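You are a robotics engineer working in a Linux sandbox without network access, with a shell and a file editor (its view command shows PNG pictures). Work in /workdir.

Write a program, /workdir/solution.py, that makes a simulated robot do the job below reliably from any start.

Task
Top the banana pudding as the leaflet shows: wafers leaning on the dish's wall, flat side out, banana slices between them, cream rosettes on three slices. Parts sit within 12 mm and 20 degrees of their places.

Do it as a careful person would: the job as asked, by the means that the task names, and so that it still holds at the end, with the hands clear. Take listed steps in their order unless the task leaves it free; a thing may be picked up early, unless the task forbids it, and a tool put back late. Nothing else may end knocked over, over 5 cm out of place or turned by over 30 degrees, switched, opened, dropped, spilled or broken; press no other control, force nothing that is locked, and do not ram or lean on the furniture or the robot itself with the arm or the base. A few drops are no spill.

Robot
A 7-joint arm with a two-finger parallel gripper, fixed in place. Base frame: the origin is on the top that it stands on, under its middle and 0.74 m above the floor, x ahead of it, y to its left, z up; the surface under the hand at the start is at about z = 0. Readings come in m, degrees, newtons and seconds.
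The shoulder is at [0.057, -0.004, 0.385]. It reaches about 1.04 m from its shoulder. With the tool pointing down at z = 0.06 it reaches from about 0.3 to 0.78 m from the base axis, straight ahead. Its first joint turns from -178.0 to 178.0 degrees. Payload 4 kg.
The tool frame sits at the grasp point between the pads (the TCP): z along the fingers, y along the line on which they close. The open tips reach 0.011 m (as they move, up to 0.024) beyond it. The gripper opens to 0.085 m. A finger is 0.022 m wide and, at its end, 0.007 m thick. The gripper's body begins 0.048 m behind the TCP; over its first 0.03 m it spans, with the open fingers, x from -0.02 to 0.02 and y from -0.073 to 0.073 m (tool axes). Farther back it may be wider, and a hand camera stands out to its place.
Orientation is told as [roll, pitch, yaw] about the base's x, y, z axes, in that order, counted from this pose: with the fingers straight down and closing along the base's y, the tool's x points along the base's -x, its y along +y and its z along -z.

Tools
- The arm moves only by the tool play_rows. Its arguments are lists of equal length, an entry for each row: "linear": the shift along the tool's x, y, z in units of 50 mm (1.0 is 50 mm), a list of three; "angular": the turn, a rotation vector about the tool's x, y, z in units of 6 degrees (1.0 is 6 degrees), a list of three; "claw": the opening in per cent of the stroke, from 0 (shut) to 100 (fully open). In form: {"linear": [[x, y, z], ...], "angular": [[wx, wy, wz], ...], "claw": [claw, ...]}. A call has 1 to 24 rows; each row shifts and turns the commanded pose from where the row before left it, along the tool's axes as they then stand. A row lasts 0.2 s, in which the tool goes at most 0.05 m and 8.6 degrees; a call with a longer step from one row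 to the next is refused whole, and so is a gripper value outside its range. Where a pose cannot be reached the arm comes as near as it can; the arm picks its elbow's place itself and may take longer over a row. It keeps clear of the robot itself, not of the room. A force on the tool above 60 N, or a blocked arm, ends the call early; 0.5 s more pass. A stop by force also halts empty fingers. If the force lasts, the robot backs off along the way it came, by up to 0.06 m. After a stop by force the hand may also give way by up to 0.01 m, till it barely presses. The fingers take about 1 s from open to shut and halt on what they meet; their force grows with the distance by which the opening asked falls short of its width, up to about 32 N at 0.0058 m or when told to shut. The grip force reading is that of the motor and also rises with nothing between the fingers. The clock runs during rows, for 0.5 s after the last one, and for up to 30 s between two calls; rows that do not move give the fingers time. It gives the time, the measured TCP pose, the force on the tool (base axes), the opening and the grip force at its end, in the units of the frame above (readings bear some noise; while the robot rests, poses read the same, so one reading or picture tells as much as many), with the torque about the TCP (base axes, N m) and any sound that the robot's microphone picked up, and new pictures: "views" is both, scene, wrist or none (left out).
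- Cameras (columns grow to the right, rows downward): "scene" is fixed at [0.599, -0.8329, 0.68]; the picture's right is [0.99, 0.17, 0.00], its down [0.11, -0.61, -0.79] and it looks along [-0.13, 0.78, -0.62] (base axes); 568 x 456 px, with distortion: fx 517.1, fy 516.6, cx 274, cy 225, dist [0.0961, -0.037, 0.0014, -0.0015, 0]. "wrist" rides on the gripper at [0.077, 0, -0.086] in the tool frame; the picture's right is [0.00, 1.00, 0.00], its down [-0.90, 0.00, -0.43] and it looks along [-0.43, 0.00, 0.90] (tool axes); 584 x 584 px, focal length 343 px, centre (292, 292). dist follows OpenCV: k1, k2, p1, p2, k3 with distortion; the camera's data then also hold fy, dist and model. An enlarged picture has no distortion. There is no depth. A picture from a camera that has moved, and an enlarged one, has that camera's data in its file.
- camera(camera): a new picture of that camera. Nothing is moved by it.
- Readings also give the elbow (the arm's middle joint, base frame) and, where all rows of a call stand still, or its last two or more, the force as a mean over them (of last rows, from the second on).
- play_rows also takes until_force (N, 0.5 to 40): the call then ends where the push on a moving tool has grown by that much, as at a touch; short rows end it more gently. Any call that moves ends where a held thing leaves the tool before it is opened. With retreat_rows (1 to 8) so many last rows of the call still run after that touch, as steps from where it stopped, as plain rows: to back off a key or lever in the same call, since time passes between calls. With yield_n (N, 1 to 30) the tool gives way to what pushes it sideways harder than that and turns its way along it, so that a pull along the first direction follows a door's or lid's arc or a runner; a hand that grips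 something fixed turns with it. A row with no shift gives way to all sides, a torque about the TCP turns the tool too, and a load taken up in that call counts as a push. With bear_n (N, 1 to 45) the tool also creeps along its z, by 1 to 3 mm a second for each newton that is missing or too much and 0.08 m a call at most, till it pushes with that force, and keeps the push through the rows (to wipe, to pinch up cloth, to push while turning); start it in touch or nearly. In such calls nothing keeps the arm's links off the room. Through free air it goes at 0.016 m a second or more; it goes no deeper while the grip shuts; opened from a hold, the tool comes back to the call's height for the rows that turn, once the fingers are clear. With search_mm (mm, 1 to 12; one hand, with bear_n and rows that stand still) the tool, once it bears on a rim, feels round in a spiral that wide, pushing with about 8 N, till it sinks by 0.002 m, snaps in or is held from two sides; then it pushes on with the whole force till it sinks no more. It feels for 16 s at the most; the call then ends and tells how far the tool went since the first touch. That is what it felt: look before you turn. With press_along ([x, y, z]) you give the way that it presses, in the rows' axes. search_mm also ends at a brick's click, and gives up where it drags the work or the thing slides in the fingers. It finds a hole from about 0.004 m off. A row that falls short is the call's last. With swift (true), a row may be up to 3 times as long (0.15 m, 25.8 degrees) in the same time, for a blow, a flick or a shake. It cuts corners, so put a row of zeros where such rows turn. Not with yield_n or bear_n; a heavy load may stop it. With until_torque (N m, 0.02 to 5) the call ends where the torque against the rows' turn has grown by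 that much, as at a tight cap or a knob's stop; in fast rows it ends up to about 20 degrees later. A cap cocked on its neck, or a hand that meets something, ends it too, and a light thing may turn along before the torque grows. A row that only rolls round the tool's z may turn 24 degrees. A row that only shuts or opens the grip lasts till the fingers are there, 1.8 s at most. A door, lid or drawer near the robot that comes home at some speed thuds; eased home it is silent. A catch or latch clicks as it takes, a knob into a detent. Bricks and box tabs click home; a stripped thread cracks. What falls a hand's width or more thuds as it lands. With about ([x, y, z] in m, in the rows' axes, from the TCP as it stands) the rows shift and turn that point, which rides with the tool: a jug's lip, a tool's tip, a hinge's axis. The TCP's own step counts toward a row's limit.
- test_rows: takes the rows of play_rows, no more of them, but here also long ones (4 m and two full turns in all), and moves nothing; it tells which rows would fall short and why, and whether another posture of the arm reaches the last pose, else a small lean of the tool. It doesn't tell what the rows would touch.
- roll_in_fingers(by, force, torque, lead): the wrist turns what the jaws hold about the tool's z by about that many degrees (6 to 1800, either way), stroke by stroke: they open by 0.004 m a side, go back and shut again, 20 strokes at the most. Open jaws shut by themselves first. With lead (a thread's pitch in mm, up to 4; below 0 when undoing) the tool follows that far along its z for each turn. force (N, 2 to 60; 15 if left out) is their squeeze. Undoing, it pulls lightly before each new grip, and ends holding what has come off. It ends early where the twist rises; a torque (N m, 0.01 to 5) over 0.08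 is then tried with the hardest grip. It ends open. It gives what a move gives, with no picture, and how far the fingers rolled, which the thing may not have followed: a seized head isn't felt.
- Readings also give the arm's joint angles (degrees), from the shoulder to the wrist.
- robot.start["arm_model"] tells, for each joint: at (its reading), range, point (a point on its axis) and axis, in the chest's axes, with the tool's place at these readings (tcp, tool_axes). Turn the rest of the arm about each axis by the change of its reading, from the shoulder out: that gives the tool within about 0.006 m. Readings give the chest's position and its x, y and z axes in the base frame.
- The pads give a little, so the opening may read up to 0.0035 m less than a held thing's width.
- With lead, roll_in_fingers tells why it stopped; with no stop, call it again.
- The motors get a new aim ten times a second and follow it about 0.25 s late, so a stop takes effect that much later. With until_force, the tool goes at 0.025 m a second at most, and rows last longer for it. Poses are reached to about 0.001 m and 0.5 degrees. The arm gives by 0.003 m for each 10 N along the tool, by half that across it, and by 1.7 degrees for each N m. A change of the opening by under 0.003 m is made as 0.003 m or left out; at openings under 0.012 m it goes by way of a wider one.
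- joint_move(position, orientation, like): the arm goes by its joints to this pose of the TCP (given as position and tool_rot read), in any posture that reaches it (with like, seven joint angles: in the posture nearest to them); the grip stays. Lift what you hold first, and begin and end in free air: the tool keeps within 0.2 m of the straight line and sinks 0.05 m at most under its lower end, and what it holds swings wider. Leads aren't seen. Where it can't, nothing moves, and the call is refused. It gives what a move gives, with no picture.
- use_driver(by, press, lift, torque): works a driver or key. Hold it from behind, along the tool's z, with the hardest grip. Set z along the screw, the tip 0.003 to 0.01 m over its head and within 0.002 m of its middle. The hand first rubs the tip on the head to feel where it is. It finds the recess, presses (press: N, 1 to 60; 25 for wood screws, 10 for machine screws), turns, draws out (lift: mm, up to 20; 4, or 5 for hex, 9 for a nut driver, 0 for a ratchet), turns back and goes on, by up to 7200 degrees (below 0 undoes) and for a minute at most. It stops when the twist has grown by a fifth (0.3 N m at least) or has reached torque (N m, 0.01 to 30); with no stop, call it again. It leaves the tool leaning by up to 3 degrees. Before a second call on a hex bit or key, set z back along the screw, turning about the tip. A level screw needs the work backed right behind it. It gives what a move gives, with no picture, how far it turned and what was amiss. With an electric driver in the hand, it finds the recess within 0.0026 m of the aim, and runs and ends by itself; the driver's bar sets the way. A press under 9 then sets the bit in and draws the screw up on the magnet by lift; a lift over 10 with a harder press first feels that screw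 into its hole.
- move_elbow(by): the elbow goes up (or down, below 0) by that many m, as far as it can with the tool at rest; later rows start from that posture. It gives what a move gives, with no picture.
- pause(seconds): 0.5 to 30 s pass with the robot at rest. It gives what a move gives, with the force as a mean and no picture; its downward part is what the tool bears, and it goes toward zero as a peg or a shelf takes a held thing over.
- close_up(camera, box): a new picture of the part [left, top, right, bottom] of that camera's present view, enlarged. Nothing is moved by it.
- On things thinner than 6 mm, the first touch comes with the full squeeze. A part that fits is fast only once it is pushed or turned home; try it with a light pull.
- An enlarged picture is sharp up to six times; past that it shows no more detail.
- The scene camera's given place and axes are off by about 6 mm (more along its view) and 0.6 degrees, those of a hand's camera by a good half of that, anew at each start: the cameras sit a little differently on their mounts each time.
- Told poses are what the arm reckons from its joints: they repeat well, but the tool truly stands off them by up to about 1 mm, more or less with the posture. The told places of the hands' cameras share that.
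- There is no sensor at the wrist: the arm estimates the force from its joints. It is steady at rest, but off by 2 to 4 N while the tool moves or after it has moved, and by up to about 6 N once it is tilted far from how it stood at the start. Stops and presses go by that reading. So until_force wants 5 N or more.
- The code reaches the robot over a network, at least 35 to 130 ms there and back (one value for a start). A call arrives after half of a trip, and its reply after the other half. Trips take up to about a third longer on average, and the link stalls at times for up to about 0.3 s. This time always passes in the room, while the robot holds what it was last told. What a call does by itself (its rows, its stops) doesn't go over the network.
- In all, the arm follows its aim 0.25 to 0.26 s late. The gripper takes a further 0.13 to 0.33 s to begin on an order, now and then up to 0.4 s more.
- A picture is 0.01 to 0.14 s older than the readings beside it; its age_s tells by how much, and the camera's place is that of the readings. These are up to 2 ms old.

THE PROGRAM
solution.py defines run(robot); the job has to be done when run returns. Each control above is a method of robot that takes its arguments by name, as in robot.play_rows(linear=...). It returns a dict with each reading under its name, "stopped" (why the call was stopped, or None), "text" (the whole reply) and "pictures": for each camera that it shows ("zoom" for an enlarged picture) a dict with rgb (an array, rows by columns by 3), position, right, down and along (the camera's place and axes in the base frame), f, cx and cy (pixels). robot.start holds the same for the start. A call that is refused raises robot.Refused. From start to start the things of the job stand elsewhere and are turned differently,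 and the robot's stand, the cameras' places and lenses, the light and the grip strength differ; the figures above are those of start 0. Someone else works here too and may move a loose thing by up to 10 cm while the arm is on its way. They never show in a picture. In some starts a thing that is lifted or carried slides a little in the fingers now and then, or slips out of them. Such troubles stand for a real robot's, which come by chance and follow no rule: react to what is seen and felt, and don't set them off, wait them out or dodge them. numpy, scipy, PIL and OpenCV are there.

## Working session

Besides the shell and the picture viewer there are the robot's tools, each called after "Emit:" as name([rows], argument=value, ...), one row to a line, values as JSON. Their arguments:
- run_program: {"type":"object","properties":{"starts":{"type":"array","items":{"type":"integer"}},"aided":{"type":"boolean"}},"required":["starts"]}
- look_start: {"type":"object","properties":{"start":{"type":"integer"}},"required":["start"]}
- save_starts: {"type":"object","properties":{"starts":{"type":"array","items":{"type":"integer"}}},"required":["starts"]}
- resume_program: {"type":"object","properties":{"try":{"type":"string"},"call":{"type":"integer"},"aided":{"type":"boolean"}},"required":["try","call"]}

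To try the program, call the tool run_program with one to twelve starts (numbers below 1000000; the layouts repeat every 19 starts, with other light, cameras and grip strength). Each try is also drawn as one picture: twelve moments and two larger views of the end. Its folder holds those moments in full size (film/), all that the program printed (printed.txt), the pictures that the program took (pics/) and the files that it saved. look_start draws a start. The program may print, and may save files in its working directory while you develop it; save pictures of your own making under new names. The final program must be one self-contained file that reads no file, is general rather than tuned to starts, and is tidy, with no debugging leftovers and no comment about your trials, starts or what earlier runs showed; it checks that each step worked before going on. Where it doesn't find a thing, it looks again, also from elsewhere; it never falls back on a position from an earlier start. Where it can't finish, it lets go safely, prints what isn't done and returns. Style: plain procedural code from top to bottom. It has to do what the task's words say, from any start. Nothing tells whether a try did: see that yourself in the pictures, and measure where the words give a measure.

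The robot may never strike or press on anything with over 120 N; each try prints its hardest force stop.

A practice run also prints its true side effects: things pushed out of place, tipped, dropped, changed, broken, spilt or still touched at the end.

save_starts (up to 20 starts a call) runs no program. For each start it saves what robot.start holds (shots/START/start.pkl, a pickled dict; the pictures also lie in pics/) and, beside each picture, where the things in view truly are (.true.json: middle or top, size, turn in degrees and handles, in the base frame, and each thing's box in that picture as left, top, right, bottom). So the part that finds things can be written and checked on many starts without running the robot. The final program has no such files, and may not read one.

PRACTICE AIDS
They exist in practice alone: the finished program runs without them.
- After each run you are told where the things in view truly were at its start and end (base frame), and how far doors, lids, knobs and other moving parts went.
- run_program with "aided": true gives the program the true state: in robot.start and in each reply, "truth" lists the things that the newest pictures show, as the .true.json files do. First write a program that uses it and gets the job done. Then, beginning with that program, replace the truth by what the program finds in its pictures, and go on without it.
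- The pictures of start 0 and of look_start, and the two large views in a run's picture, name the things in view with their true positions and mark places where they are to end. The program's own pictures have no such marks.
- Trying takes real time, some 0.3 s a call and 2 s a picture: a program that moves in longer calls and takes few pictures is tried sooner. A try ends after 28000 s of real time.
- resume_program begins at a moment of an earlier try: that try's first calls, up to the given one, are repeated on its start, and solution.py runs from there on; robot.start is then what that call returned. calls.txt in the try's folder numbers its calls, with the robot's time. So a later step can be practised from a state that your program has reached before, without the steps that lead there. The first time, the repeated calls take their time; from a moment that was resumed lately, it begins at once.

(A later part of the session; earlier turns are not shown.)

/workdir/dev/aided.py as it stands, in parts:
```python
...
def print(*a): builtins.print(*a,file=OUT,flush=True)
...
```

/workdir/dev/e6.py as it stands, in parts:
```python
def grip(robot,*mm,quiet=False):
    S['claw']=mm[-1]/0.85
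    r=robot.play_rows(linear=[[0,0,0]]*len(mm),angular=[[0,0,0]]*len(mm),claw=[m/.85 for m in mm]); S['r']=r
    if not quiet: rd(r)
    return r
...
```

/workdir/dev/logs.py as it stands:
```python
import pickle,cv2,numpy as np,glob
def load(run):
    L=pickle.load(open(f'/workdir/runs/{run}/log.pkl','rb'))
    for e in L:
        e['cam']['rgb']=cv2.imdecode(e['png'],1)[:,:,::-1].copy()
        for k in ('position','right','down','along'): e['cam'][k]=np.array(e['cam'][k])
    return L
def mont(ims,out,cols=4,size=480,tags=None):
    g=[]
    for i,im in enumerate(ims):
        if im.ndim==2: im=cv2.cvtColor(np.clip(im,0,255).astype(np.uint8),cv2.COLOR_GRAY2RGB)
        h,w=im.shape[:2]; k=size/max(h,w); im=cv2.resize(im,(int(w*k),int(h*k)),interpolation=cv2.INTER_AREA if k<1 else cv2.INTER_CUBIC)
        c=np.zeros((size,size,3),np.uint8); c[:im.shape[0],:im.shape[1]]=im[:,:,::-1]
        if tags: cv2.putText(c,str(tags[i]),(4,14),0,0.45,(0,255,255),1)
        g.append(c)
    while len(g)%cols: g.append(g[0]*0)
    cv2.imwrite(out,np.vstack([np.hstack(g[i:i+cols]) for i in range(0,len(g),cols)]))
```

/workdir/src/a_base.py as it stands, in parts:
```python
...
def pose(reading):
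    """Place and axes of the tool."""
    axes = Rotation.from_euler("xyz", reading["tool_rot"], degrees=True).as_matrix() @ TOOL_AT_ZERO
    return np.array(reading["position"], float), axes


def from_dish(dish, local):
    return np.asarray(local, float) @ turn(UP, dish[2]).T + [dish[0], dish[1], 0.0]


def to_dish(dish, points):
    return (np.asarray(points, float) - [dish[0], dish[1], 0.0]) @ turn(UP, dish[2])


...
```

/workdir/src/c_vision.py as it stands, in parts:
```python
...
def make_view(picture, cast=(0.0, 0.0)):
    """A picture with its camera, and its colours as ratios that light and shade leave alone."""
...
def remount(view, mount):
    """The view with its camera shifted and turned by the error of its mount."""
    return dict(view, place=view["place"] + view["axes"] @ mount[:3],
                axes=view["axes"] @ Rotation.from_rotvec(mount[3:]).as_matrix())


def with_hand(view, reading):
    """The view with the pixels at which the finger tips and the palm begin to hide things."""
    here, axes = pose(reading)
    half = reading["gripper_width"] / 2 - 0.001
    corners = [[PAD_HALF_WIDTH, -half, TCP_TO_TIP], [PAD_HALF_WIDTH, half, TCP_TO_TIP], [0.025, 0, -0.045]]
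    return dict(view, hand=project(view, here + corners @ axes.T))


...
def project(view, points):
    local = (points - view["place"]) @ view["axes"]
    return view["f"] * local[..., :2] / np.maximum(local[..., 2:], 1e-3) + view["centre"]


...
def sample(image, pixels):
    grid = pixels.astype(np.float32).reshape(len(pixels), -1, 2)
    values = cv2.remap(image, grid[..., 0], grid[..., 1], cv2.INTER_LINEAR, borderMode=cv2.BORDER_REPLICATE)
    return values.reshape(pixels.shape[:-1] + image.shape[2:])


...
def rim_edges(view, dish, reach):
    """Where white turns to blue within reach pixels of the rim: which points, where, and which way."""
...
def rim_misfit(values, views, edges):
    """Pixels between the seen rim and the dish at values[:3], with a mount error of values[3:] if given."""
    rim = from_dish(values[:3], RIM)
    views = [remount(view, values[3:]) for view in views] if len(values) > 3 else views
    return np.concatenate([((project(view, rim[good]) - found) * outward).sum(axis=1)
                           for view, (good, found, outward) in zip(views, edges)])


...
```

View /workdir/tmp/m1.png

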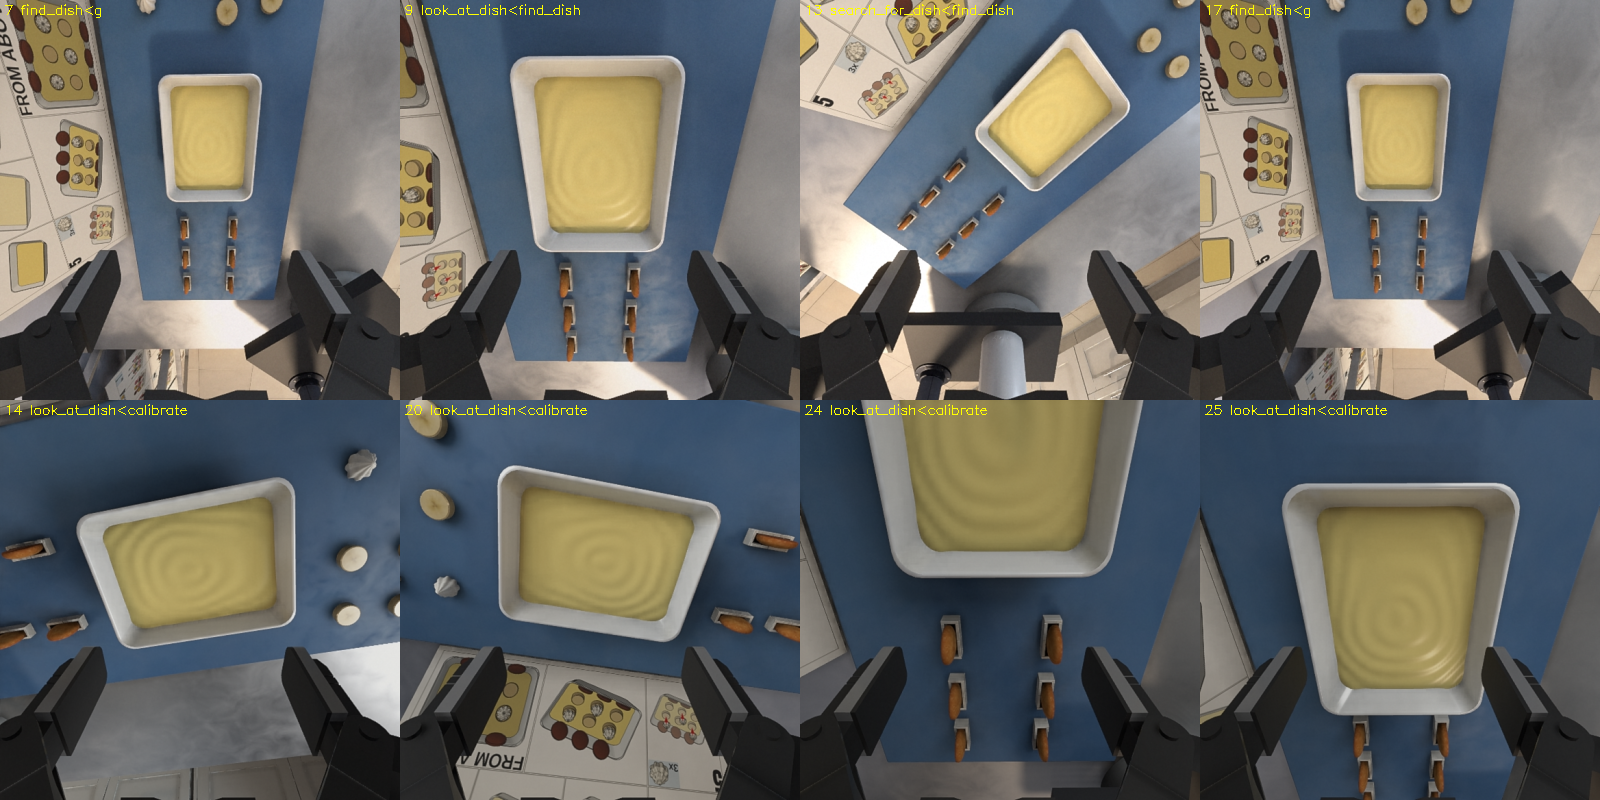

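```bash
cd /workdir; cat > dev/lib.py <<'E'
import sys,glob,pickle,time; sys.path.insert(0,'/workdir/dev')
from logs import *
exec(''.join(open(f).read() for f in sorted(glob.glob('/workdir/src/*.py'))))
np.set_printoptions(precision=1,suppress=True,linewidth=220)
def V(e): return with_hand(remount(make_view(e['cam'],e['job']['cast']),e['job']['mount']),e['r'])
E
python3 - <<'E'
import sys; sys.path.insert(0,'dev')
from lib import *
L=load('017_start53'); v=V(L[1]); d=np.array([0.534,-0.074,-45.])
for reach in (24,12,6,3):
    ed=rim_edges(v,d,reach); d=least_squares(rim_misfit,d,args=([v],[ed]),loss='soft_l1',f_scale=reach/10,x_scale=[.001,.001,.3]).x
    print(reach,ed[0].sum(),d*[1000,1000,1],np.percentile(np.abs(rim_misfit(d,[v],[ed])),[25,50,75,90]))
for r in ('016_start0','017_start41','017_start45','017_start47','017_start48','017_start50'):
    out=[]
    for e in load(r):
        if 'check_on' not in e['tag']: continue
        p,R=pose(e['r']); T=[t for t in e['truth'] if 'wafer' in t['name'] and np.linalg.norm(t['centre']-p)<0.05]
        if T: out.append('%s/%.1f'%((T[0]['centre']-p)@R*1000,e['r']['grasp_force']))
    print(r,*out)
E
grep -n "" runs/017_start48/calls.txt | sed -n '108,122p'
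```

```text
24 140 [529.3 -74.1 -44.9] [1.7 2.4 3.3 4.1]
12 140 [529.5 -74.3 -44.9] [2.  2.3 3.9 4.4]
6 140 [529.6 -74.4 -44.8] [1.9 2.3 4.1 4.5]
3 103 [530.  -74.3 -44.8] [0.1 1.8 2.6 2.9]
016_start0 [-1.   0.1 30. ]/2.0 [ 0.2  0.4 31.1]/2.7 [ 0.4  0.  29.9]/3.1 [-0.9 -0.2 31.9]/2.3 [-0.3  0.2 30.2]/3.1 [ 0.3 -0.3 31.3]/2.5
017_start41 [-0.3  0.3 30.6]/2.1 [-0.7  0.6 30.5]/1.9 [-0.6  1.  30.9]/2.2 [-1.8 -0.2 30.1]/2.5 [-1.  -0.1 31.9]/2.3 [-0.8 -0.4 31.4]/1.6
017_start45 [-1.4  0.3 30.6]/2.4 [-1.6 -0.1 31.1]/0.6 [-1.4  0.1 30. ]/4.1 [-1.9 -0.4 29.9]/1.7 [-2.4 -0.7 29.6]/2.5 [-1.  -0.8 31.2]/1.8
017_start47 [ 0.7  0.  31.1]/1.9 [ 1.4  0.8 31.1]/2.3 [ 0.5  0.7 29.6]/3.0 [ 0.1  0.  30.6]/2.2 [-0.1  0.2 31.1]/1.4 [ 1.6  0.3 30.8]/1.6
017_start48 [-0.4  0.4 31.3]/1.5 [-0.5  0.6 31.2]/1.5 [ 0.8  0.2 30.5]/4.1 [-0.4  0.1 31.3]/2.6 [-0.7 -0.4 30.4]/3.9 [-0.4  0.  30.7]/15.2
017_start50 [ 0.5 -0.  31.2]/3.1 [-0.8  0.2 31.2]/1.4 [-0.1  0.2 30.6]/2.0 [-0.6  0.4 29.8]/1.4 [-0.4 -0.6 31.3]/2.8 [-1.1  0.2 30.8]/2.6
108:108 139.1 s play_rows
109:109 141.6 s play_rows
110:110 142.8 s play_rows
111:111 143.6 s play_rows
112:112 144.4 s play_rows
113:113 145.2 s play_rows
114:114 146.0 s play_rows
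115:115 147.6 s play_rows
116:116 148.8 s play_rows
117:117 150.0 s play_rows
118:118 150.1 s camera
119:119 150.9 s play_rows
120:120 151.7 s play_rows
121:121 152.5 s play_rows
122:122 153.3 s play_rows
```

```bash
cd /workdir; cat > solution.py <<'E'
import numpy as np
def run(robot):
    r=robot.start; print(r['position'],r['tool_rot'],r['gripper_width'],r['grasp_force'],r['wrist_force'])
    def show(r):
        c=robot.camera(camera='wrist'); p=np.array(r['position'])
        t=min([t for t in c['truth'] if 'wafer' in t['name']],key=lambda t:np.linalg.norm(t['centre']-p))
        print(np.round(p*1000,1),r['gripper_width'],r['grasp_force'],r['wrist_force'],t['centre'],t.get('yaw'),t.get('tilt'),r['stopped'])
    show(r)
    for dz in (2,2,3,3,5,10,20,30):
        show(robot.play_rows(linear=[[0,0,-dz/50]],angular=[[0,0,0]],claw=[8.7/.85]))
E
```

```text
(no output)
```

Emit:
resume_program(try="017_start48", call=114, aided=true)

```text
start 48: the program ran to its end; ended at 153 s after 17 calls; force stops 0; side effects: pd wafer5 is still touched; picture: runs/018_start48/film.png
truly, at the start (base frame, m): large wafer middle [0.15, 0.325, 0.034], turned 0.0 degrees; thick banana slice middle [0.66, 0.175, 0.022], turned 0.0 degrees; large wafer middle [0.225, 0.325, 0.034], turned 0.0 degrees; thick banana slice middle [0.73, 0.175, 0.022], turned 55.0 degrees; large wafer middle [0.3, 0.325, 0.034], turned 0.0 degrees; thick banana slice middle [0.814, 0.172, 0.022], turned -33.0 degrees; large wafer middle [0.15, 0.225, 0.034], turned 0.0 degrees; thick banana slice middle [0.66, 0.25, 0.022], turned 165.0 degrees; large wafer middle [0.225, 0.225, 0.034], turned 0.0 degrees; thick banana slice middle [0.73, 0.25, 0.022], turned -140.0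 degrees; large wafer middle [0.3, 0.225, 0.034], turned 0.0 degrees; thick banana slice middle [0.82, 0.26, 0.022], turned 126.0 degrees; frozen cream rosette middle [0.66, 0.345, 0.028], turned 0.0 degrees; frozen cream rosette middle [0.73, 0.345, 0.028], turned 0.0 degrees; frozen cream rosette middle [0.8, 0.345, 0.028], turned 0.0 degrees; pudding dish middle [0.48, 0.275, 0.041], turned 0.0 degrees
truly, at the end (base frame, m): large wafer middle [0.431, 0.34, 0.065], turned 0.0 degrees; thick banana slice middle [0.66, 0.175, 0.022], turned 0.0 degrees; large wafer middle [0.48, 0.34, 0.065], turned 0.0 degrees; thick banana slice middle [0.73, 0.175, 0.022], turned 55.0 degrees; large wafer middle [0.529, 0.34, 0.065], turned 0.0 degrees; thick banana slice middle [0.814, 0.172, 0.022], turned -33.0 degrees; large wafer middle [0.15, 0.225, 0.034], turned 0.0 degrees; thick banana slice middle [0.66, 0.25, 0.022], turned 165.0 degrees; large wafer middle [0.225, 0.225, 0.034], turned 0.0 degrees; thick banana slice middle [0.73, 0.25, 0.022], turned -140.0 degrees; large wafer middle [0.3, 0.224, 0.108], turned -1.0 degrees; thick banana slice middle [0.82, 0.26, 0.022], turned 126.0 degrees; frozen cream rosette middle [0.66, 0.345, 0.028], turned 0.0 degrees; frozen cream rosette middle [0.73, 0.345, 0.028], turned 0.0 degrees; frozen cream rosette middle [0.8, 0.345, 0.028], turned 0.0 degrees; pudding dish middle [0.48, 0.275, 0.041], turned 0.0 degrees
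[0.3005, 0.2245, 0.0649] [0.1, 0.1, 178.6] 0.0092 2.7 [0.4, 1.3, 1.9]
[300.5 224.5  64.9] 0.0092 2.7 [0.4, 1.3, 1.9] [0.3, 0.225, 0.034] -1.0 89 None
[301.3 224.3  66.6] 0.0092 2.8 [0.6, 1.1, 0.4] [0.3, 0.225, 0.036] -1.0 89 None
[301.2 224.4  68.7] 0.0092 2.0 [0.7, 0.8, -0.4] [0.3, 0.225, 0.037] -1.0 89 None
[301.3 224.5  71.6] 0.0088 1.6 [0.8, 0.4, -1.0] [0.3, 0.225, 0.04] -1.0 89 None
[301.3 224.7  74.8] 0.0088 1.3 [0.8, 0.4, -1.2] [0.3, 0.225, 0.043] -1.0 90 None
[300.9 224.1  79.6] 0.0088 1.0 [0.8, 0.5, -1.8] [0.3, 0.224, 0.047] -1.0 90 None
[301.  224.3  89.3] 0.0088 1.4 [1.2, 0.0, -1.5] [0.3, 0.224, 0.057] -1.0 90 None
[301.3 224.6 110.2] 0.0088 1.1 [-0.1, 1.4, -1.6] [0.301, 0.225, 0.078] -1.0 90 None
[301.1 224.  140.3] 0.0088 1.0 [0.2, 1.3, -1.7] [0.3, 0.224, 0.108] -1.0 90 None
```

```bash
cd /workdir; python3 - <<'E'
import sys; sys.path.insert(0,'dev')
from lib import *
ims=[]
for r in ('017_start48','017_start50'):
  L=load(r); S=[e for e in L if e['tag'].split()[1].startswith('see_again')]
  for k,(u,v) in ((0,(-.18,.05)),(1,(-.18,.05)),(3,(-.18,-.05)),(4 if '50' in r else 5,(-.18,-.05))):
    e=S[k]; w=V(e); i,j=np.meshgrid(np.arange(0.015,-0.015,-0.0001),np.arange(0.03,-0.03,-0.0001))
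    P=from_dish(e['job']['bench'],np.dstack([u+j,v+i,0.029+0*i]))
    im=np.clip(sample(w['rgb'],project(w,P))*1.3,0,255).astype(np.uint8)
    for x in (-8,-6,0,6,8): im[::6,150+10*x]=(255,0,255)
    ims.append(im)
cv2.imwrite('tmp/m1.png',cv2.resize(np.hstack(ims)[:,:,::-1],None,fx=.66,fy=.66,interpolation=cv2.INTER_AREA))
E
```

```text
(no output)
```

View /workdir/tmp/m1.png

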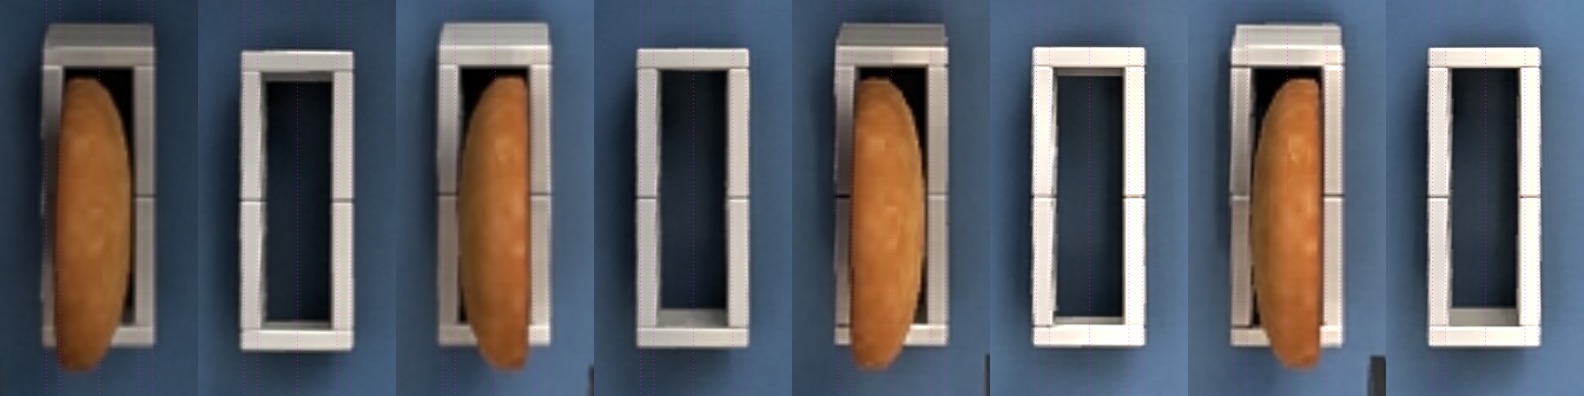

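```bash
cd /workdir; python3 - <<'E'
import glob,re,numpy as np,collections
D=collections.defaultdict(list)
for f in glob.glob('runs/01[2-7]_*/out.txt'):
    for l in open(f):
        m=re.search(r'grip(?:_force:)? ([\d.]+) -> ([\d.]+)/([\d.]+)',l)
        if m: D[round(float(m[1]),2)].append(float(m[3]))
for k in sorted(D):
    a=np.array(D[k]); print(k,len(a),np.round(np.percentile(a,[0,25,50,75,100]),1),np.sort(a)[-4:] if k<20 else '')
E
cat > solution.py <<'E'
import numpy as np
def run(robot):
    for ask in (8.0,7.5):
        robot.play_rows(linear=[[0,0,0]],angular=[[0,0,0]],claw=[15/.85])
        r=robot.play_rows(linear=[[0,0,0]],angular=[[0,0,0]],claw=[ask/.85]); print(ask,r['gripper_width'],r['grasp_force'])
        r=robot.pause(seconds=5); print(ask,r['gripper_width'],r['grasp_force'],[l for l in r['text'].split('\n') if 'sound' in l])
    robot.play_rows(linear=[[0,0,0]],angular=[[0,0,0]],claw=[15/.85])
E
```

```text
8.2 1 [4.3 4.3 4.3 4.3 4.3] [4.3]
8.3 6 [1.4 1.7 2.  2.5 2.9] [1.9  2.2  2.58 2.92]
8.4 11 [0.4 0.8 1.4 1.7 2.6] [1.67 1.68 1.9  2.55]
8.5 60 [ 0.   2.1  2.9  3.2 11.8] [ 3.9   3.97  4.4  11.8 ]
8.6 2 [1.6 1.9 2.1 2.3 2.6] [1.65 2.58]
8.65 11 [0.5 1.8 2.  2.2 2.6] [2.15 2.28 2.48 2.58]
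8.7 41 [ 0.   1.   1.8  2.5 15.6] [ 3.72  3.75  3.78 15.55]
22.0 18 [ 5.1  6.6  7.9  8.9 12.9] 
28.2 1 [0. 0. 0. 0. 0.] 
28.3 1 [0.1 0.1 0.1 0.1 0.1] 
28.4 1 [0. 0. 0. 0. 0.] 
28.5 2 [0.  0.2 0.4 0.6 0.8] 
28.6 5 [0.  0.7 0.8 0.9 0.9] 
28.65 1 [0.9 0.9 0.9 0.9 0.9] 
28.7 11 [0.  0.2 0.6 0.7 0.8] 
28.75 4 [0.  0.1 0.1 0.3 0.8] 
28.8 29 [0.  0.4 0.5 0.7 1.1] 
28.85 2 [0.  0.2 0.4 0.6 0.8] 
28.9 67 [0.  0.4 0.5 0.7 1.1] 
28.95 9 [0.  0.  0.  0.3 0.6] 
29.0 18 [0.  0.1 0.5 0.7 1. ] 
29.05 36 [0.  0.3 0.4 0.7 1.1] 
```

Emit:
resume_program(try="017_start48", call=114)

```text
start 48: the program ran to its end; ended at 163 s after 7 calls; force stops 0; side effects: none; picture: runs/019_start48/film.png
truly, at the start (base frame, m): large wafer middle [0.15, 0.325, 0.034], turned 0.0 degrees; thick banana slice middle [0.66, 0.175, 0.022], turned 0.0 degrees; large wafer middle [0.225, 0.325, 0.034], turned 0.0 degrees; thick banana slice middle [0.73, 0.175, 0.022], turned 55.0 degrees; large wafer middle [0.3, 0.325, 0.034], turned 0.0 degrees; thick banana slice middle [0.814, 0.172, 0.022], turned -33.0 degrees; large wafer middle [0.15, 0.225, 0.034], turned 0.0 degrees; thick banana slice middle [0.66, 0.25, 0.022], turned 165.0 degrees; large wafer middle [0.225, 0.225, 0.034], turned 0.0 degrees; thick banana slice middle [0.73, 0.25, 0.022], turned -140.0 degrees; large wafer middle [0.3, 0.225, 0.034], turned 0.0 degrees; thick banana slice middle [0.82, 0.26, 0.022], turned 126.0 degrees; frozen cream rosette middle [0.66, 0.345, 0.028], turned 0.0 degrees; frozen cream rosette middle [0.73, 0.345, 0.028], turned 0.0 degrees; frozen cream rosette middle [0.8, 0.345, 0.028], turned 0.0 degrees; pudding dish middle [0.48, 0.275, 0.041], turned 0.0 degrees
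truly, at the end (base frame, m): large wafer middle [0.431, 0.34, 0.065], turned 0.0 degrees; thick banana slice middle [0.66, 0.175, 0.022], turned 0.0 degrees; large wafer middle [0.48, 0.34, 0.065], turned 0.0 degrees; thick banana slice middle [0.73, 0.175, 0.022], turned 55.0 degrees; large wafer middle [0.529, 0.34, 0.065], turned 0.0 degrees; thick banana slice middle [0.814, 0.172, 0.022], turned -33.0 degrees; large wafer middle [0.15, 0.225, 0.034], turned 0.0 degrees; thick banana slice middle [0.66, 0.25, 0.022], turned 165.0 degrees; large wafer middle [0.225, 0.225, 0.034], turned 0.0 degrees; thick banana slice middle [0.73, 0.25, 0.022], turned -140.0 degrees; large wafer middle [0.3, 0.224, 0.034], turned -1.0 degrees; thick banana slice middle [0.82, 0.26, 0.022], turned 126.0 degrees; frozen cream rosette middle [0.66, 0.345, 0.028], turned 0.0 degrees; frozen cream rosette middle [0.73, 0.345, 0.028], turned 0.0 degrees; frozen cream rosette middle [0.8, 0.345, 0.028], turned 0.0 degrees; pudding dish middle [0.48, 0.275, 0.041], turned 0.0 degrees
8.0 0.0075 16.5
8.0 0.0075 15.9 []
7.5 0.008 1.0
7.5 0.008 0.7 []
```

```bash
cd /workdir; grep -h -i "wafer" runs/0{07,08,09,10}_*/printed.txt | cut -c1-200 | head -20; cat > solution.py <<'E'
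import numpy as np
def run(robot):
    robot.play_rows(linear=[[0,0,0]],angular=[[0,0,0]],claw=[15/.85])
    robot.play_rows(linear=[[0,0,0.1]],angular=[[0,0,0]],claw=[15/.85])
    for ask in (7.0,):
        r=robot.play_rows(linear=[[0,0,0]],angular=[[0,0,0]],claw=[ask/.85]); print(ask,r['gripper_width'],r['grasp_force'],r['text'][-300:])
        r=robot.pause(seconds=5); print(ask,r['gripper_width'],r['grasp_force'],[l for l in r['text'].split('\n') if 'sound' in l])
    robot.play_rows(linear=[[0,0,0]],angular=[[0,0,0]],claw=[15/.85])
E
```

```text
wafer -0.18 1 9.5 0.065: 10.1/0.0 10.1/0.0 10.1/0.0 10.1/0.1 10.1/0.0 10.1/0.0 10.1/0.0 10.1/0.0 10.1/0.0 10.1/0.1 19.9/0.0 
wafer -0.255 1 9 0.065: 9.1/0.9 10.1/0.1 9.6/0.1 9.6/0.1 9.1/0.1 9.1/1.0 8.9/2.1 9.6/0.1 9.1/0.0 9.1/0.9 19.9/0.1 
wafer -0.33 1 8.5 0.065: 8.9/2.5 8.9/3.5 9.6/0.1 9.1/0.2 9.1/2.1 8.9/3.5 8.9/4.1 9.6/0.1 9.1/1.4 9.1/2.2 19.9/0.0 
wafer -0.18 -1 8 0.065: 8.9/2.5 8.9/3.5 8.9/4.0 8.9/4.8 8.9/4.6 8.9/4.2 8.9/4.8 8.9/4.2 8.9/4.7 8.9/4.7 19.7/0.1 
wafer -0.255 -1 9.5 0.058: 10.1/2.4 10.1/0.4 10.1/0.3 10.1/0.1 10.1/0.0 10.1/0.1 10.1/0.0 10.1/0.0 10.1/0.3 10.1/0.0 19.9/0.0 
wafer -0.33 -1 9 0.058: 10.1/5.0 10.1/1.4 10.1/0.5 10.1/0.7 16.3/0.7! 8.9/0.6 9.6/0.1 9.1/0.0 8.9/0.1 9.6/0.1 19.7/0.1 
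wafer -0.18 1 9.5 0.065: 9.1/0.1 9.1/1.1 10.1/0.0 10.1/0.1 10.1/0.0 10.1/0.2 10.1/0.1 10.1/0.1 10.1/0.1 10.1/0.1 19.9/0.1 
wafer -0.255 1 9 0.065: 9.1/2.3 10.1/0.0 10.1/0.1 9.7/0.1 9.1/0.1 9.1/0.2 9.1/2.3 9.7/0.1 9.7/0.1 9.1/0.0 20.3/0.1 
wafer -0.33 1 8.5 0.065: 9.1/1.2 9.1/2.4 9.1/3.0 9.1/3.6 9.1/4.1 9.1/3.8 9.1/4.5 9.1/3.4 9.1/4.2 9.1/3.6 19.6/0.1 
wafer -0.18 -1 8 0.065: 8.7/2.5 8.7/3.2 8.7/4.9 8.7/5.2 8.7/4.8 8.7/5.1 8.7/4.7 8.7/5.3 8.7/4.2 8.7/4.6 19.6/0.1 
wafer -0.255 -1 9.5 0.058: 10.1/1.7 10.1/0.7 10.1/0.2 10.1/0.5 10.1/0.1 10.1/0.1 10.1/0.0 10.1/0.2 10.1/0.0 10.1/0.0 19.9/0.0 
wafer -0.33 -1 9 0.058: 10.1/4.8 10.1/2.0 10.1/1.1 10.1/0.3 10.1/0.2 10.1/0.1 9.7/4.6 10.1/2.6 10.1/1.2 10.1/0.2 19.9/0.0 
```

Emit:
resume_program(try="017_start48", call=114)

```text
start 48: the program ran to its end; ended at 156 s after 5 calls; force stops 0; side effects: none; picture: runs/020_start48/film.png
truly, at the start (base frame, m): large wafer middle [0.15, 0.325, 0.034], turned 0.0 degrees; thick banana slice middle [0.66, 0.175, 0.022], turned 0.0 degrees; large wafer middle [0.225, 0.325, 0.034], turned 0.0 degrees; thick banana slice middle [0.73, 0.175, 0.022], turned 55.0 degrees; large wafer middle [0.3, 0.325, 0.034], turned 0.0 degrees; thick banana slice middle [0.814, 0.172, 0.022], turned -33.0 degrees; large wafer middle [0.15, 0.225, 0.034], turned 0.0 degrees; thick banana slice middle [0.66, 0.25, 0.022], turned 165.0 degrees; large wafer middle [0.225, 0.225, 0.034], turned 0.0 degrees; thick banana slice middle [0.73, 0.25, 0.022], turned -140.0 degrees; large wafer middle [0.3, 0.225, 0.034], turned 0.0 degrees; thick banana slice middle [0.82, 0.26, 0.022], turned 126.0 degrees; frozen cream rosette middle [0.66, 0.345, 0.028], turned 0.0 degrees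; frozen cream rosette middle [0.73, 0.345, 0.028], turned 0.0 degrees; frozen cream rosette middle [0.8, 0.345, 0.028], turned 0.0 degrees; pudding dish middle [0.48, 0.275, 0.041], turned 0.0 degrees
truly, at the end (base frame, m): large wafer middle [0.431, 0.34, 0.065], turned 0.0 degrees; thick banana slice middle [0.66, 0.175, 0.022], turned 0.0 degrees; large wafer middle [0.48, 0.34, 0.065], turned 0.0 degrees; thick banana slice middle [0.73, 0.175, 0.022], turned 55.0 degrees; large wafer middle [0.529, 0.34, 0.065], turned 0.0 degrees; thick banana slice middle [0.814, 0.172, 0.022], turned -33.0 degrees; large wafer middle [0.15, 0.225, 0.035], turned 0.0 degrees; thick banana slice middle [0.66, 0.25, 0.022], turned 165.0 degrees; large wafer middle [0.225, 0.225, 0.035], turned 0.0 degrees; thick banana slice middle [0.73, 0.25, 0.022], turned -140.0 degrees; large wafer middle [0.301, 0.224, 0.034], turned -1.0 degrees; thick banana slice middle [0.82, 0.26, 0.022], turned 126.0 degrees; frozen cream rosette middle [0.66, 0.345, 0.028], turned 0.0 degrees; frozen cream rosette middle [0.73, 0.345, 0.028], turned 0.0 degrees; frozen cream rosette middle [0.8, 0.345, 0.028], turned 0.0 degrees; pudding dish middle [0.48, 0.275, 0.041], turned 0.0 degrees
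7.0 0.0085 21.7 0.13, -0.01]
gripper_width: 0.0085
grasp_force: 21.7
joint angles: [41.0, 45.2, -2.3, 129.0, 16.0, 6.0, -59.9]
elbow: [0.2891, 0.192, 0.6822]
joints allow a turn about the tool's z of: [210.0, -300.0]
chest position: [0.0, -0.0, 0.3846]
chest axes: [[1.0, 0.0, 0.0], [0.0, 1.0, 0.0], [0.0, 0.0, 1.0]]
7.0 0.0075 17.6 []
```

```bash
cd /workdir; sed -i 's/for ask in (7.0,)/for ask in (0.0,)/; s/,r\[.text.\]\[-300:\]//' solution.py; grep -l -i -E "broke|dent|crack" runs/*/printed.txt runs/*/out.txt; head -c 1500 runs/006_start0/printed.txt; head -c 900 runs/007_start0/printed.txt
```

```text
runs/010_start11/printed.txt
runs/010_start14/printed.txt
runs/010_start19/printed.txt
runs/010_start3/printed.txt
G 20.0 -> 19.9 0.1N t8.3 | G 9.0 -> 8.4 0.0N t9.2 | G 20.0 -> 20.4 0.0N t10.5 | G 9.0 -> 8.9 0.1N t11.7 | G 20.0 -> 19.7 0.2N t12.8 | G 9.0 -> 9.6 0.0N t14.0 | G 8.5 -> 9.6 0.1N t14.7 | G 8.0 -> 9.6 0.0N t15.5 | G 7.5 -> 7.2 0.0N t16.8 | G 20.0 -> 20.4 0.0N t17.9 | G 10.0 -> 10.3 0.0N t19.1 | G 14.0 -> 14.4 0.0N t20.3 | G 10.0 -> 10.3 0.0N t21.4 | G 40.0 -> 40.3 0.2N t22.8 | G 27.0 -> 27.1 0.1N t23.9 | G 40.0 -> 40.3 0.1N t25.1 | G 27.0 -> 27.1 0.0N t26.2 | G 26.0 -> 27.1 0.0N t27.0 | G 24.0 -> 24.5 0.1N t28.2 | 
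G 10.5 -> 10.3 0.0N t32.4 | G 16.0 -> 16.3 0.1N t33.6 | G 10.0 -> 10.3 0.0N t34.7 | G 16.0 -> 16.3 0.1N t35.9 | G 9.5 -> 9.1 0.8N t37.0 | G 16.0 -> 16.1 0.0N t38.2 | G 9.0 -> 9.1 2.4N t39.3 | G 16.0 -> 16.1 0.1N t40.5 | G 9.0 -> 10.1 0.0N t41.6 | G 16.0 -> 15.6 0.2N t42.7 | G 9.0 -> 9.6 0.1N t43.9 | G 9.0 -> 9.6 0.1N t45.0 | G 20.0 -> 19.7 0.0N t46.2 | 
G 11.0 -> 10.8 0.0N t50.3 | G 10.5 -> 10.8 0.2N t51.0 | G 10.0 -> 10.8 0.0N t51.7 | G 9.5 -> 9.1 0.1N t53.1 | G 9.0 -> 9.1 0.0N t53.8 | G 8.5 -> 9.1 0.0N t54.6 | G 8.0 -> 9.1 0.0N t55.3 | G 8.0 -> 9.1 0.0N t56.5 | G 20.0 -> 19.9 0.0N t57.8 | 
G 7.0 -> 8.9 6.4N t62.1 | G 7.0 -> 8.9 6.2N t63.3 | G 20.0 -> 20.4 0.0N t64.5 | 
G 6.0 -> 7.2 16.9N t69.3 | G 6.0 -> 6.5 13.2N t70.5 | G 20.0 -> 19.9 0.1N t71.6 | 
G 37.0 -> 36.7 0.0N t78.3 | G 42.0 -> 42.0 0.1N t79.3 | G 36.0 -> 36.5 1.0N t80.4 | G 42.0 -> 42.5 0.0N t81.6 | G 35.0 -> 35.3 0.0N t83.5 | G 42.0 -> 42.0 0.0N t84.5 | G 34.0 -> 34.1 0.0N t85.6 | G 46.0 -> 46.1 0.0N t8time: 81.6
position: [0.318, 0.0708, 0.0546]
tool_rot: [0.2, 0.1, -135.0]
wrist_force: [-0.5, 0.1, -0.5]
mean force: [-0.41, 0.07, -0.48]
ft_torque: [0.17, -0.01, 0.25]
gripper_width: 0.0425
grasp_force: 0.0
joint angles: [14.0, 46.2, -1.7, 140.5, -11.3, -7.0, 41.1]
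elbow: [0.356, 0.0681, 0.676]
joints allow a turn about the tool's z of: [290.0, -220.0]
chest position: [-0.0, -0.0, 0.3846]
chest axes: [[1.0, 0.0, 0.0], [0.0, 1.0, 0.0], [0.0, 0.0, 1.0]]
time: 83.8
position: [0.318, 0.0708, 0.0551]
tool_rot: [0.2, 0.1, -135.0]
wrist_force: [-0.6, 0.2, -0.5]
mean force: [-0.51, 0.15, -0.19]
ft_torque: [0.19, 0.0, 0.26]
gripper_width: 0.0353
grasp_force: 0.1
joint angles: [14.0, 46.1, -1.6, 140.5, -11.4, -6.9, 41.1]
elbow: [0.355, 0.0679, 0.6769]
joints allow a turn about the tool's z of: [280.0, -220.0]
chest position: [-0.0, -0.0, 0.3846]
chest axes: [[1.0, 0.0, 0.0], [0.0, 1.0, 0.0], [0.0
```

Emit:
resume_program(try="017_start48", call=114)

```text
start 48: the program ran to its end; ended at 156 s after 5 calls; force stops 0; side effects: pd wafer5 broken; pd wafer5 is still touched; picture: runs/021_start48/film.png
truly, at the start (base frame, m): large wafer middle [0.15, 0.325, 0.034], turned 0.0 degrees; thick banana slice middle [0.66, 0.175, 0.022], turned 0.0 degrees; large wafer middle [0.225, 0.325, 0.034], turned 0.0 degrees; thick banana slice middle [0.73, 0.175, 0.022], turned 55.0 degrees; large wafer middle [0.3, 0.325, 0.034], turned 0.0 degrees; thick banana slice middle [0.814, 0.172, 0.022], turned -33.0 degrees; large wafer middle [0.15, 0.225, 0.034], turned 0.0 degrees; thick banana slice middle [0.66, 0.25, 0.022], turned 165.0 degrees; large wafer middle [0.225, 0.225, 0.034], turned 0.0 degrees; thick banana slice middle [0.73, 0.25, 0.022], turned -140.0 degrees; large wafer middle [0.3, 0.225, 0.034], turned 0.0 degrees; thick banana slice middle [0.82, 0.26, 0.022], turned 126.0 degrees; frozen cream rosette middle [0.66, 0.345, 0.028], turned 0.0 degrees; frozen cream rosette middle [0.73, 0.345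, 0.028], turned 0.0 degrees; frozen cream rosette middle [0.8, 0.345, 0.028], turned 0.0 degrees; pudding dish middle [0.48, 0.275, 0.041], turned 0.0 degrees
truly, at the end (base frame, m): large wafer middle [0.431, 0.34, 0.065], turned 0.0 degrees; thick banana slice middle [0.66, 0.175, 0.022], turned 0.0 degrees; large wafer middle [0.48, 0.34, 0.065], turned 0.0 degrees; thick banana slice middle [0.73, 0.175, 0.022], turned 55.0 degrees; large wafer middle [0.529, 0.34, 0.065], turned 0.0 degrees; thick banana slice middle [0.814, 0.172, 0.022], turned -33.0 degrees; large wafer middle [0.15, 0.225, 0.035], turned 0.0 degrees; thick banana slice middle [0.66, 0.25, 0.022], turned 165.0 degrees; large wafer middle [0.225, 0.225, 0.035], turned 0.0 degrees; thick banana slice middle [0.73, 0.25, 0.022], turned -140.0 degrees; large wafer middle [0.3, 0.228, 0.034], turned -1.0 degrees; thick banana slice middle [0.82, 0.26, 0.022], turned 126.0 degrees; frozen cream rosette middle [0.66, 0.345, 0.028], turned 0.0 degrees; frozen cream rosette middle [0.73, 0.345, 0.028], turned 0.0 degrees; frozen cream rosette middle [0.8, 0.345, 0.028], turned 0.0 degrees; pudding dish middle [0.48, 0.275, 0.041], turned 0.0 degrees
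0.0 0.0065 35.5
0.0 0.0047 33.4 []
```

```bash
cd /workdir; cut -c1-260 runs/010_start11/printed.txt | head -14; python3 - <<'E'
import sys; sys.path.insert(0,'dev')
from lib import *
L=load('017_start47')
for e in L:
    if 520<float(e['tag'].split()[0])<575: print(e['tag'],1000*to_dish(e['job']['bench'],np.array(e['r']['position'])),e['r']['joint angles'])
E
sed -n '/535.1/,$p' runs/017_start47/out.txt | cut -c1-200
```

```text
 42.5 (29.2,) 0: 30.0/0.0 29.3/0.3 29.3/0.7 29.3/0.7 29.6/0.6 29.6/0.7 30.0/1.0 30.0/0.0 30.0/0.0 30.0/0.0 30.0/0.0 29.3/0.4 29.3/0.8 29.6/0.6 dent 0.02
 42.5 (28,) 0: 25.6/19.0 dt1.2 dent 1.38
 55 (28.5,) 0: 28.9/0.7 28.9/0.8 28.9/0.4 30.4/1.3! dt2.0 dent -0.02
 42.5 (39, 35.5, 32, 28.5) 0: 25.6/20.6 dt1.4 dent 1.12
 42.5 (28.5, 28.5, 28.5, 28.5) 0.004: 28.9/0.2 28.9/0.1 27.9/0.0! dt2.0 dent 1.13
 42.5 (28.5,) 0: 28.3/0.9 28.9/1.3 27.2/2.7 dt1.2 dent 0.01
528 look_at_dish<inspect_dish [ -1.1  -0.1 210.3] [30.2, 35.3, -22.8, 100.5, 17.6, 47.5, -61.3]
530 look_at_spot<candidates [190.    0.2 218. ] [25.9, 45.7, -18.0, 76.9, 24.0, 53.2, -51.3]
535 see_again<g [316.3  67.4  83. ] [27.1, 75.4, -21.9, 37.3, 27.7, 61.0, -28.0]
541 look_at_spot<candidates [-311.     2.1  218.2] [80.5, 22.3, -21.8, 123.4, 27.9, 41.0, -123.3]
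544 look_at_spot<candidates [ -60.2 -129.6  218.4] [31.0, 17.0, -15.1, 131.3, 25.7, 27.5, -67.3]
546 look_at_spot<candidates [-60.9  80.7 218.1] [52.5, 33.9, -16.0, 100.5, 25.9, 45.3, -83.8]
554 look_at_spot<candidates [-201.6 -159.7  222. ] [-11.7, 34.5, -66.7, 131.9, 20.7, 48.0, -70.1]
557 look_at_spot<candidates [ 189.3 -160.6  219.9] [-8.8, 45.6, -48.9, 93.8, 49.2, 53.2, -58.3]
562 see_again<g [296.1  12.2  83.6] [16.5, 73.2, -41.6, 53.4, 53.2, 60.4, -56.2]
 535.1 see_again: rosette[320.1  69.8  28. ] ax[  0.   0. 100.] m0.47 -> None true-seen [-18.5 -58.7   0. ] tilt 0
 535.1 close_in: ('rosette', 0.05, 1) None
 551.7 move: FAILED to [-403.7 -159.9  160.4] h0 t40 l0 at [-270.9  -68.   183.3] h0 t28 l-0 [93.0, 29.4, -22.9, 137.2, 57.3, 45.0, -166.3]
 561.6 see_again: rosette[300.4  11.9  28. ] ax[  0.   0. 100.] m0.51 -> rosette[301.   12.2  28. ] ax[  0.   0. 100.] m0.42 true-seen [ 0.6 -1.1  0. ] tilt 0
 563.8 close_in: ('rosette', 0.05, 1) [296.8  12.2  42.8] h0 t10 l0
 571.0 grip_force: 22.00 -> 24.8/8.12
 575.9 slide_in_fingers: 3.0
 584.1 set_down: True [46.1 20.1 87.3] h-0 t10 l0
 587.2 inspect_dish: 15 filled; rosette[51.1 19.6 69. ] ax[  0.   0. 100.] m0.74; missing []
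```

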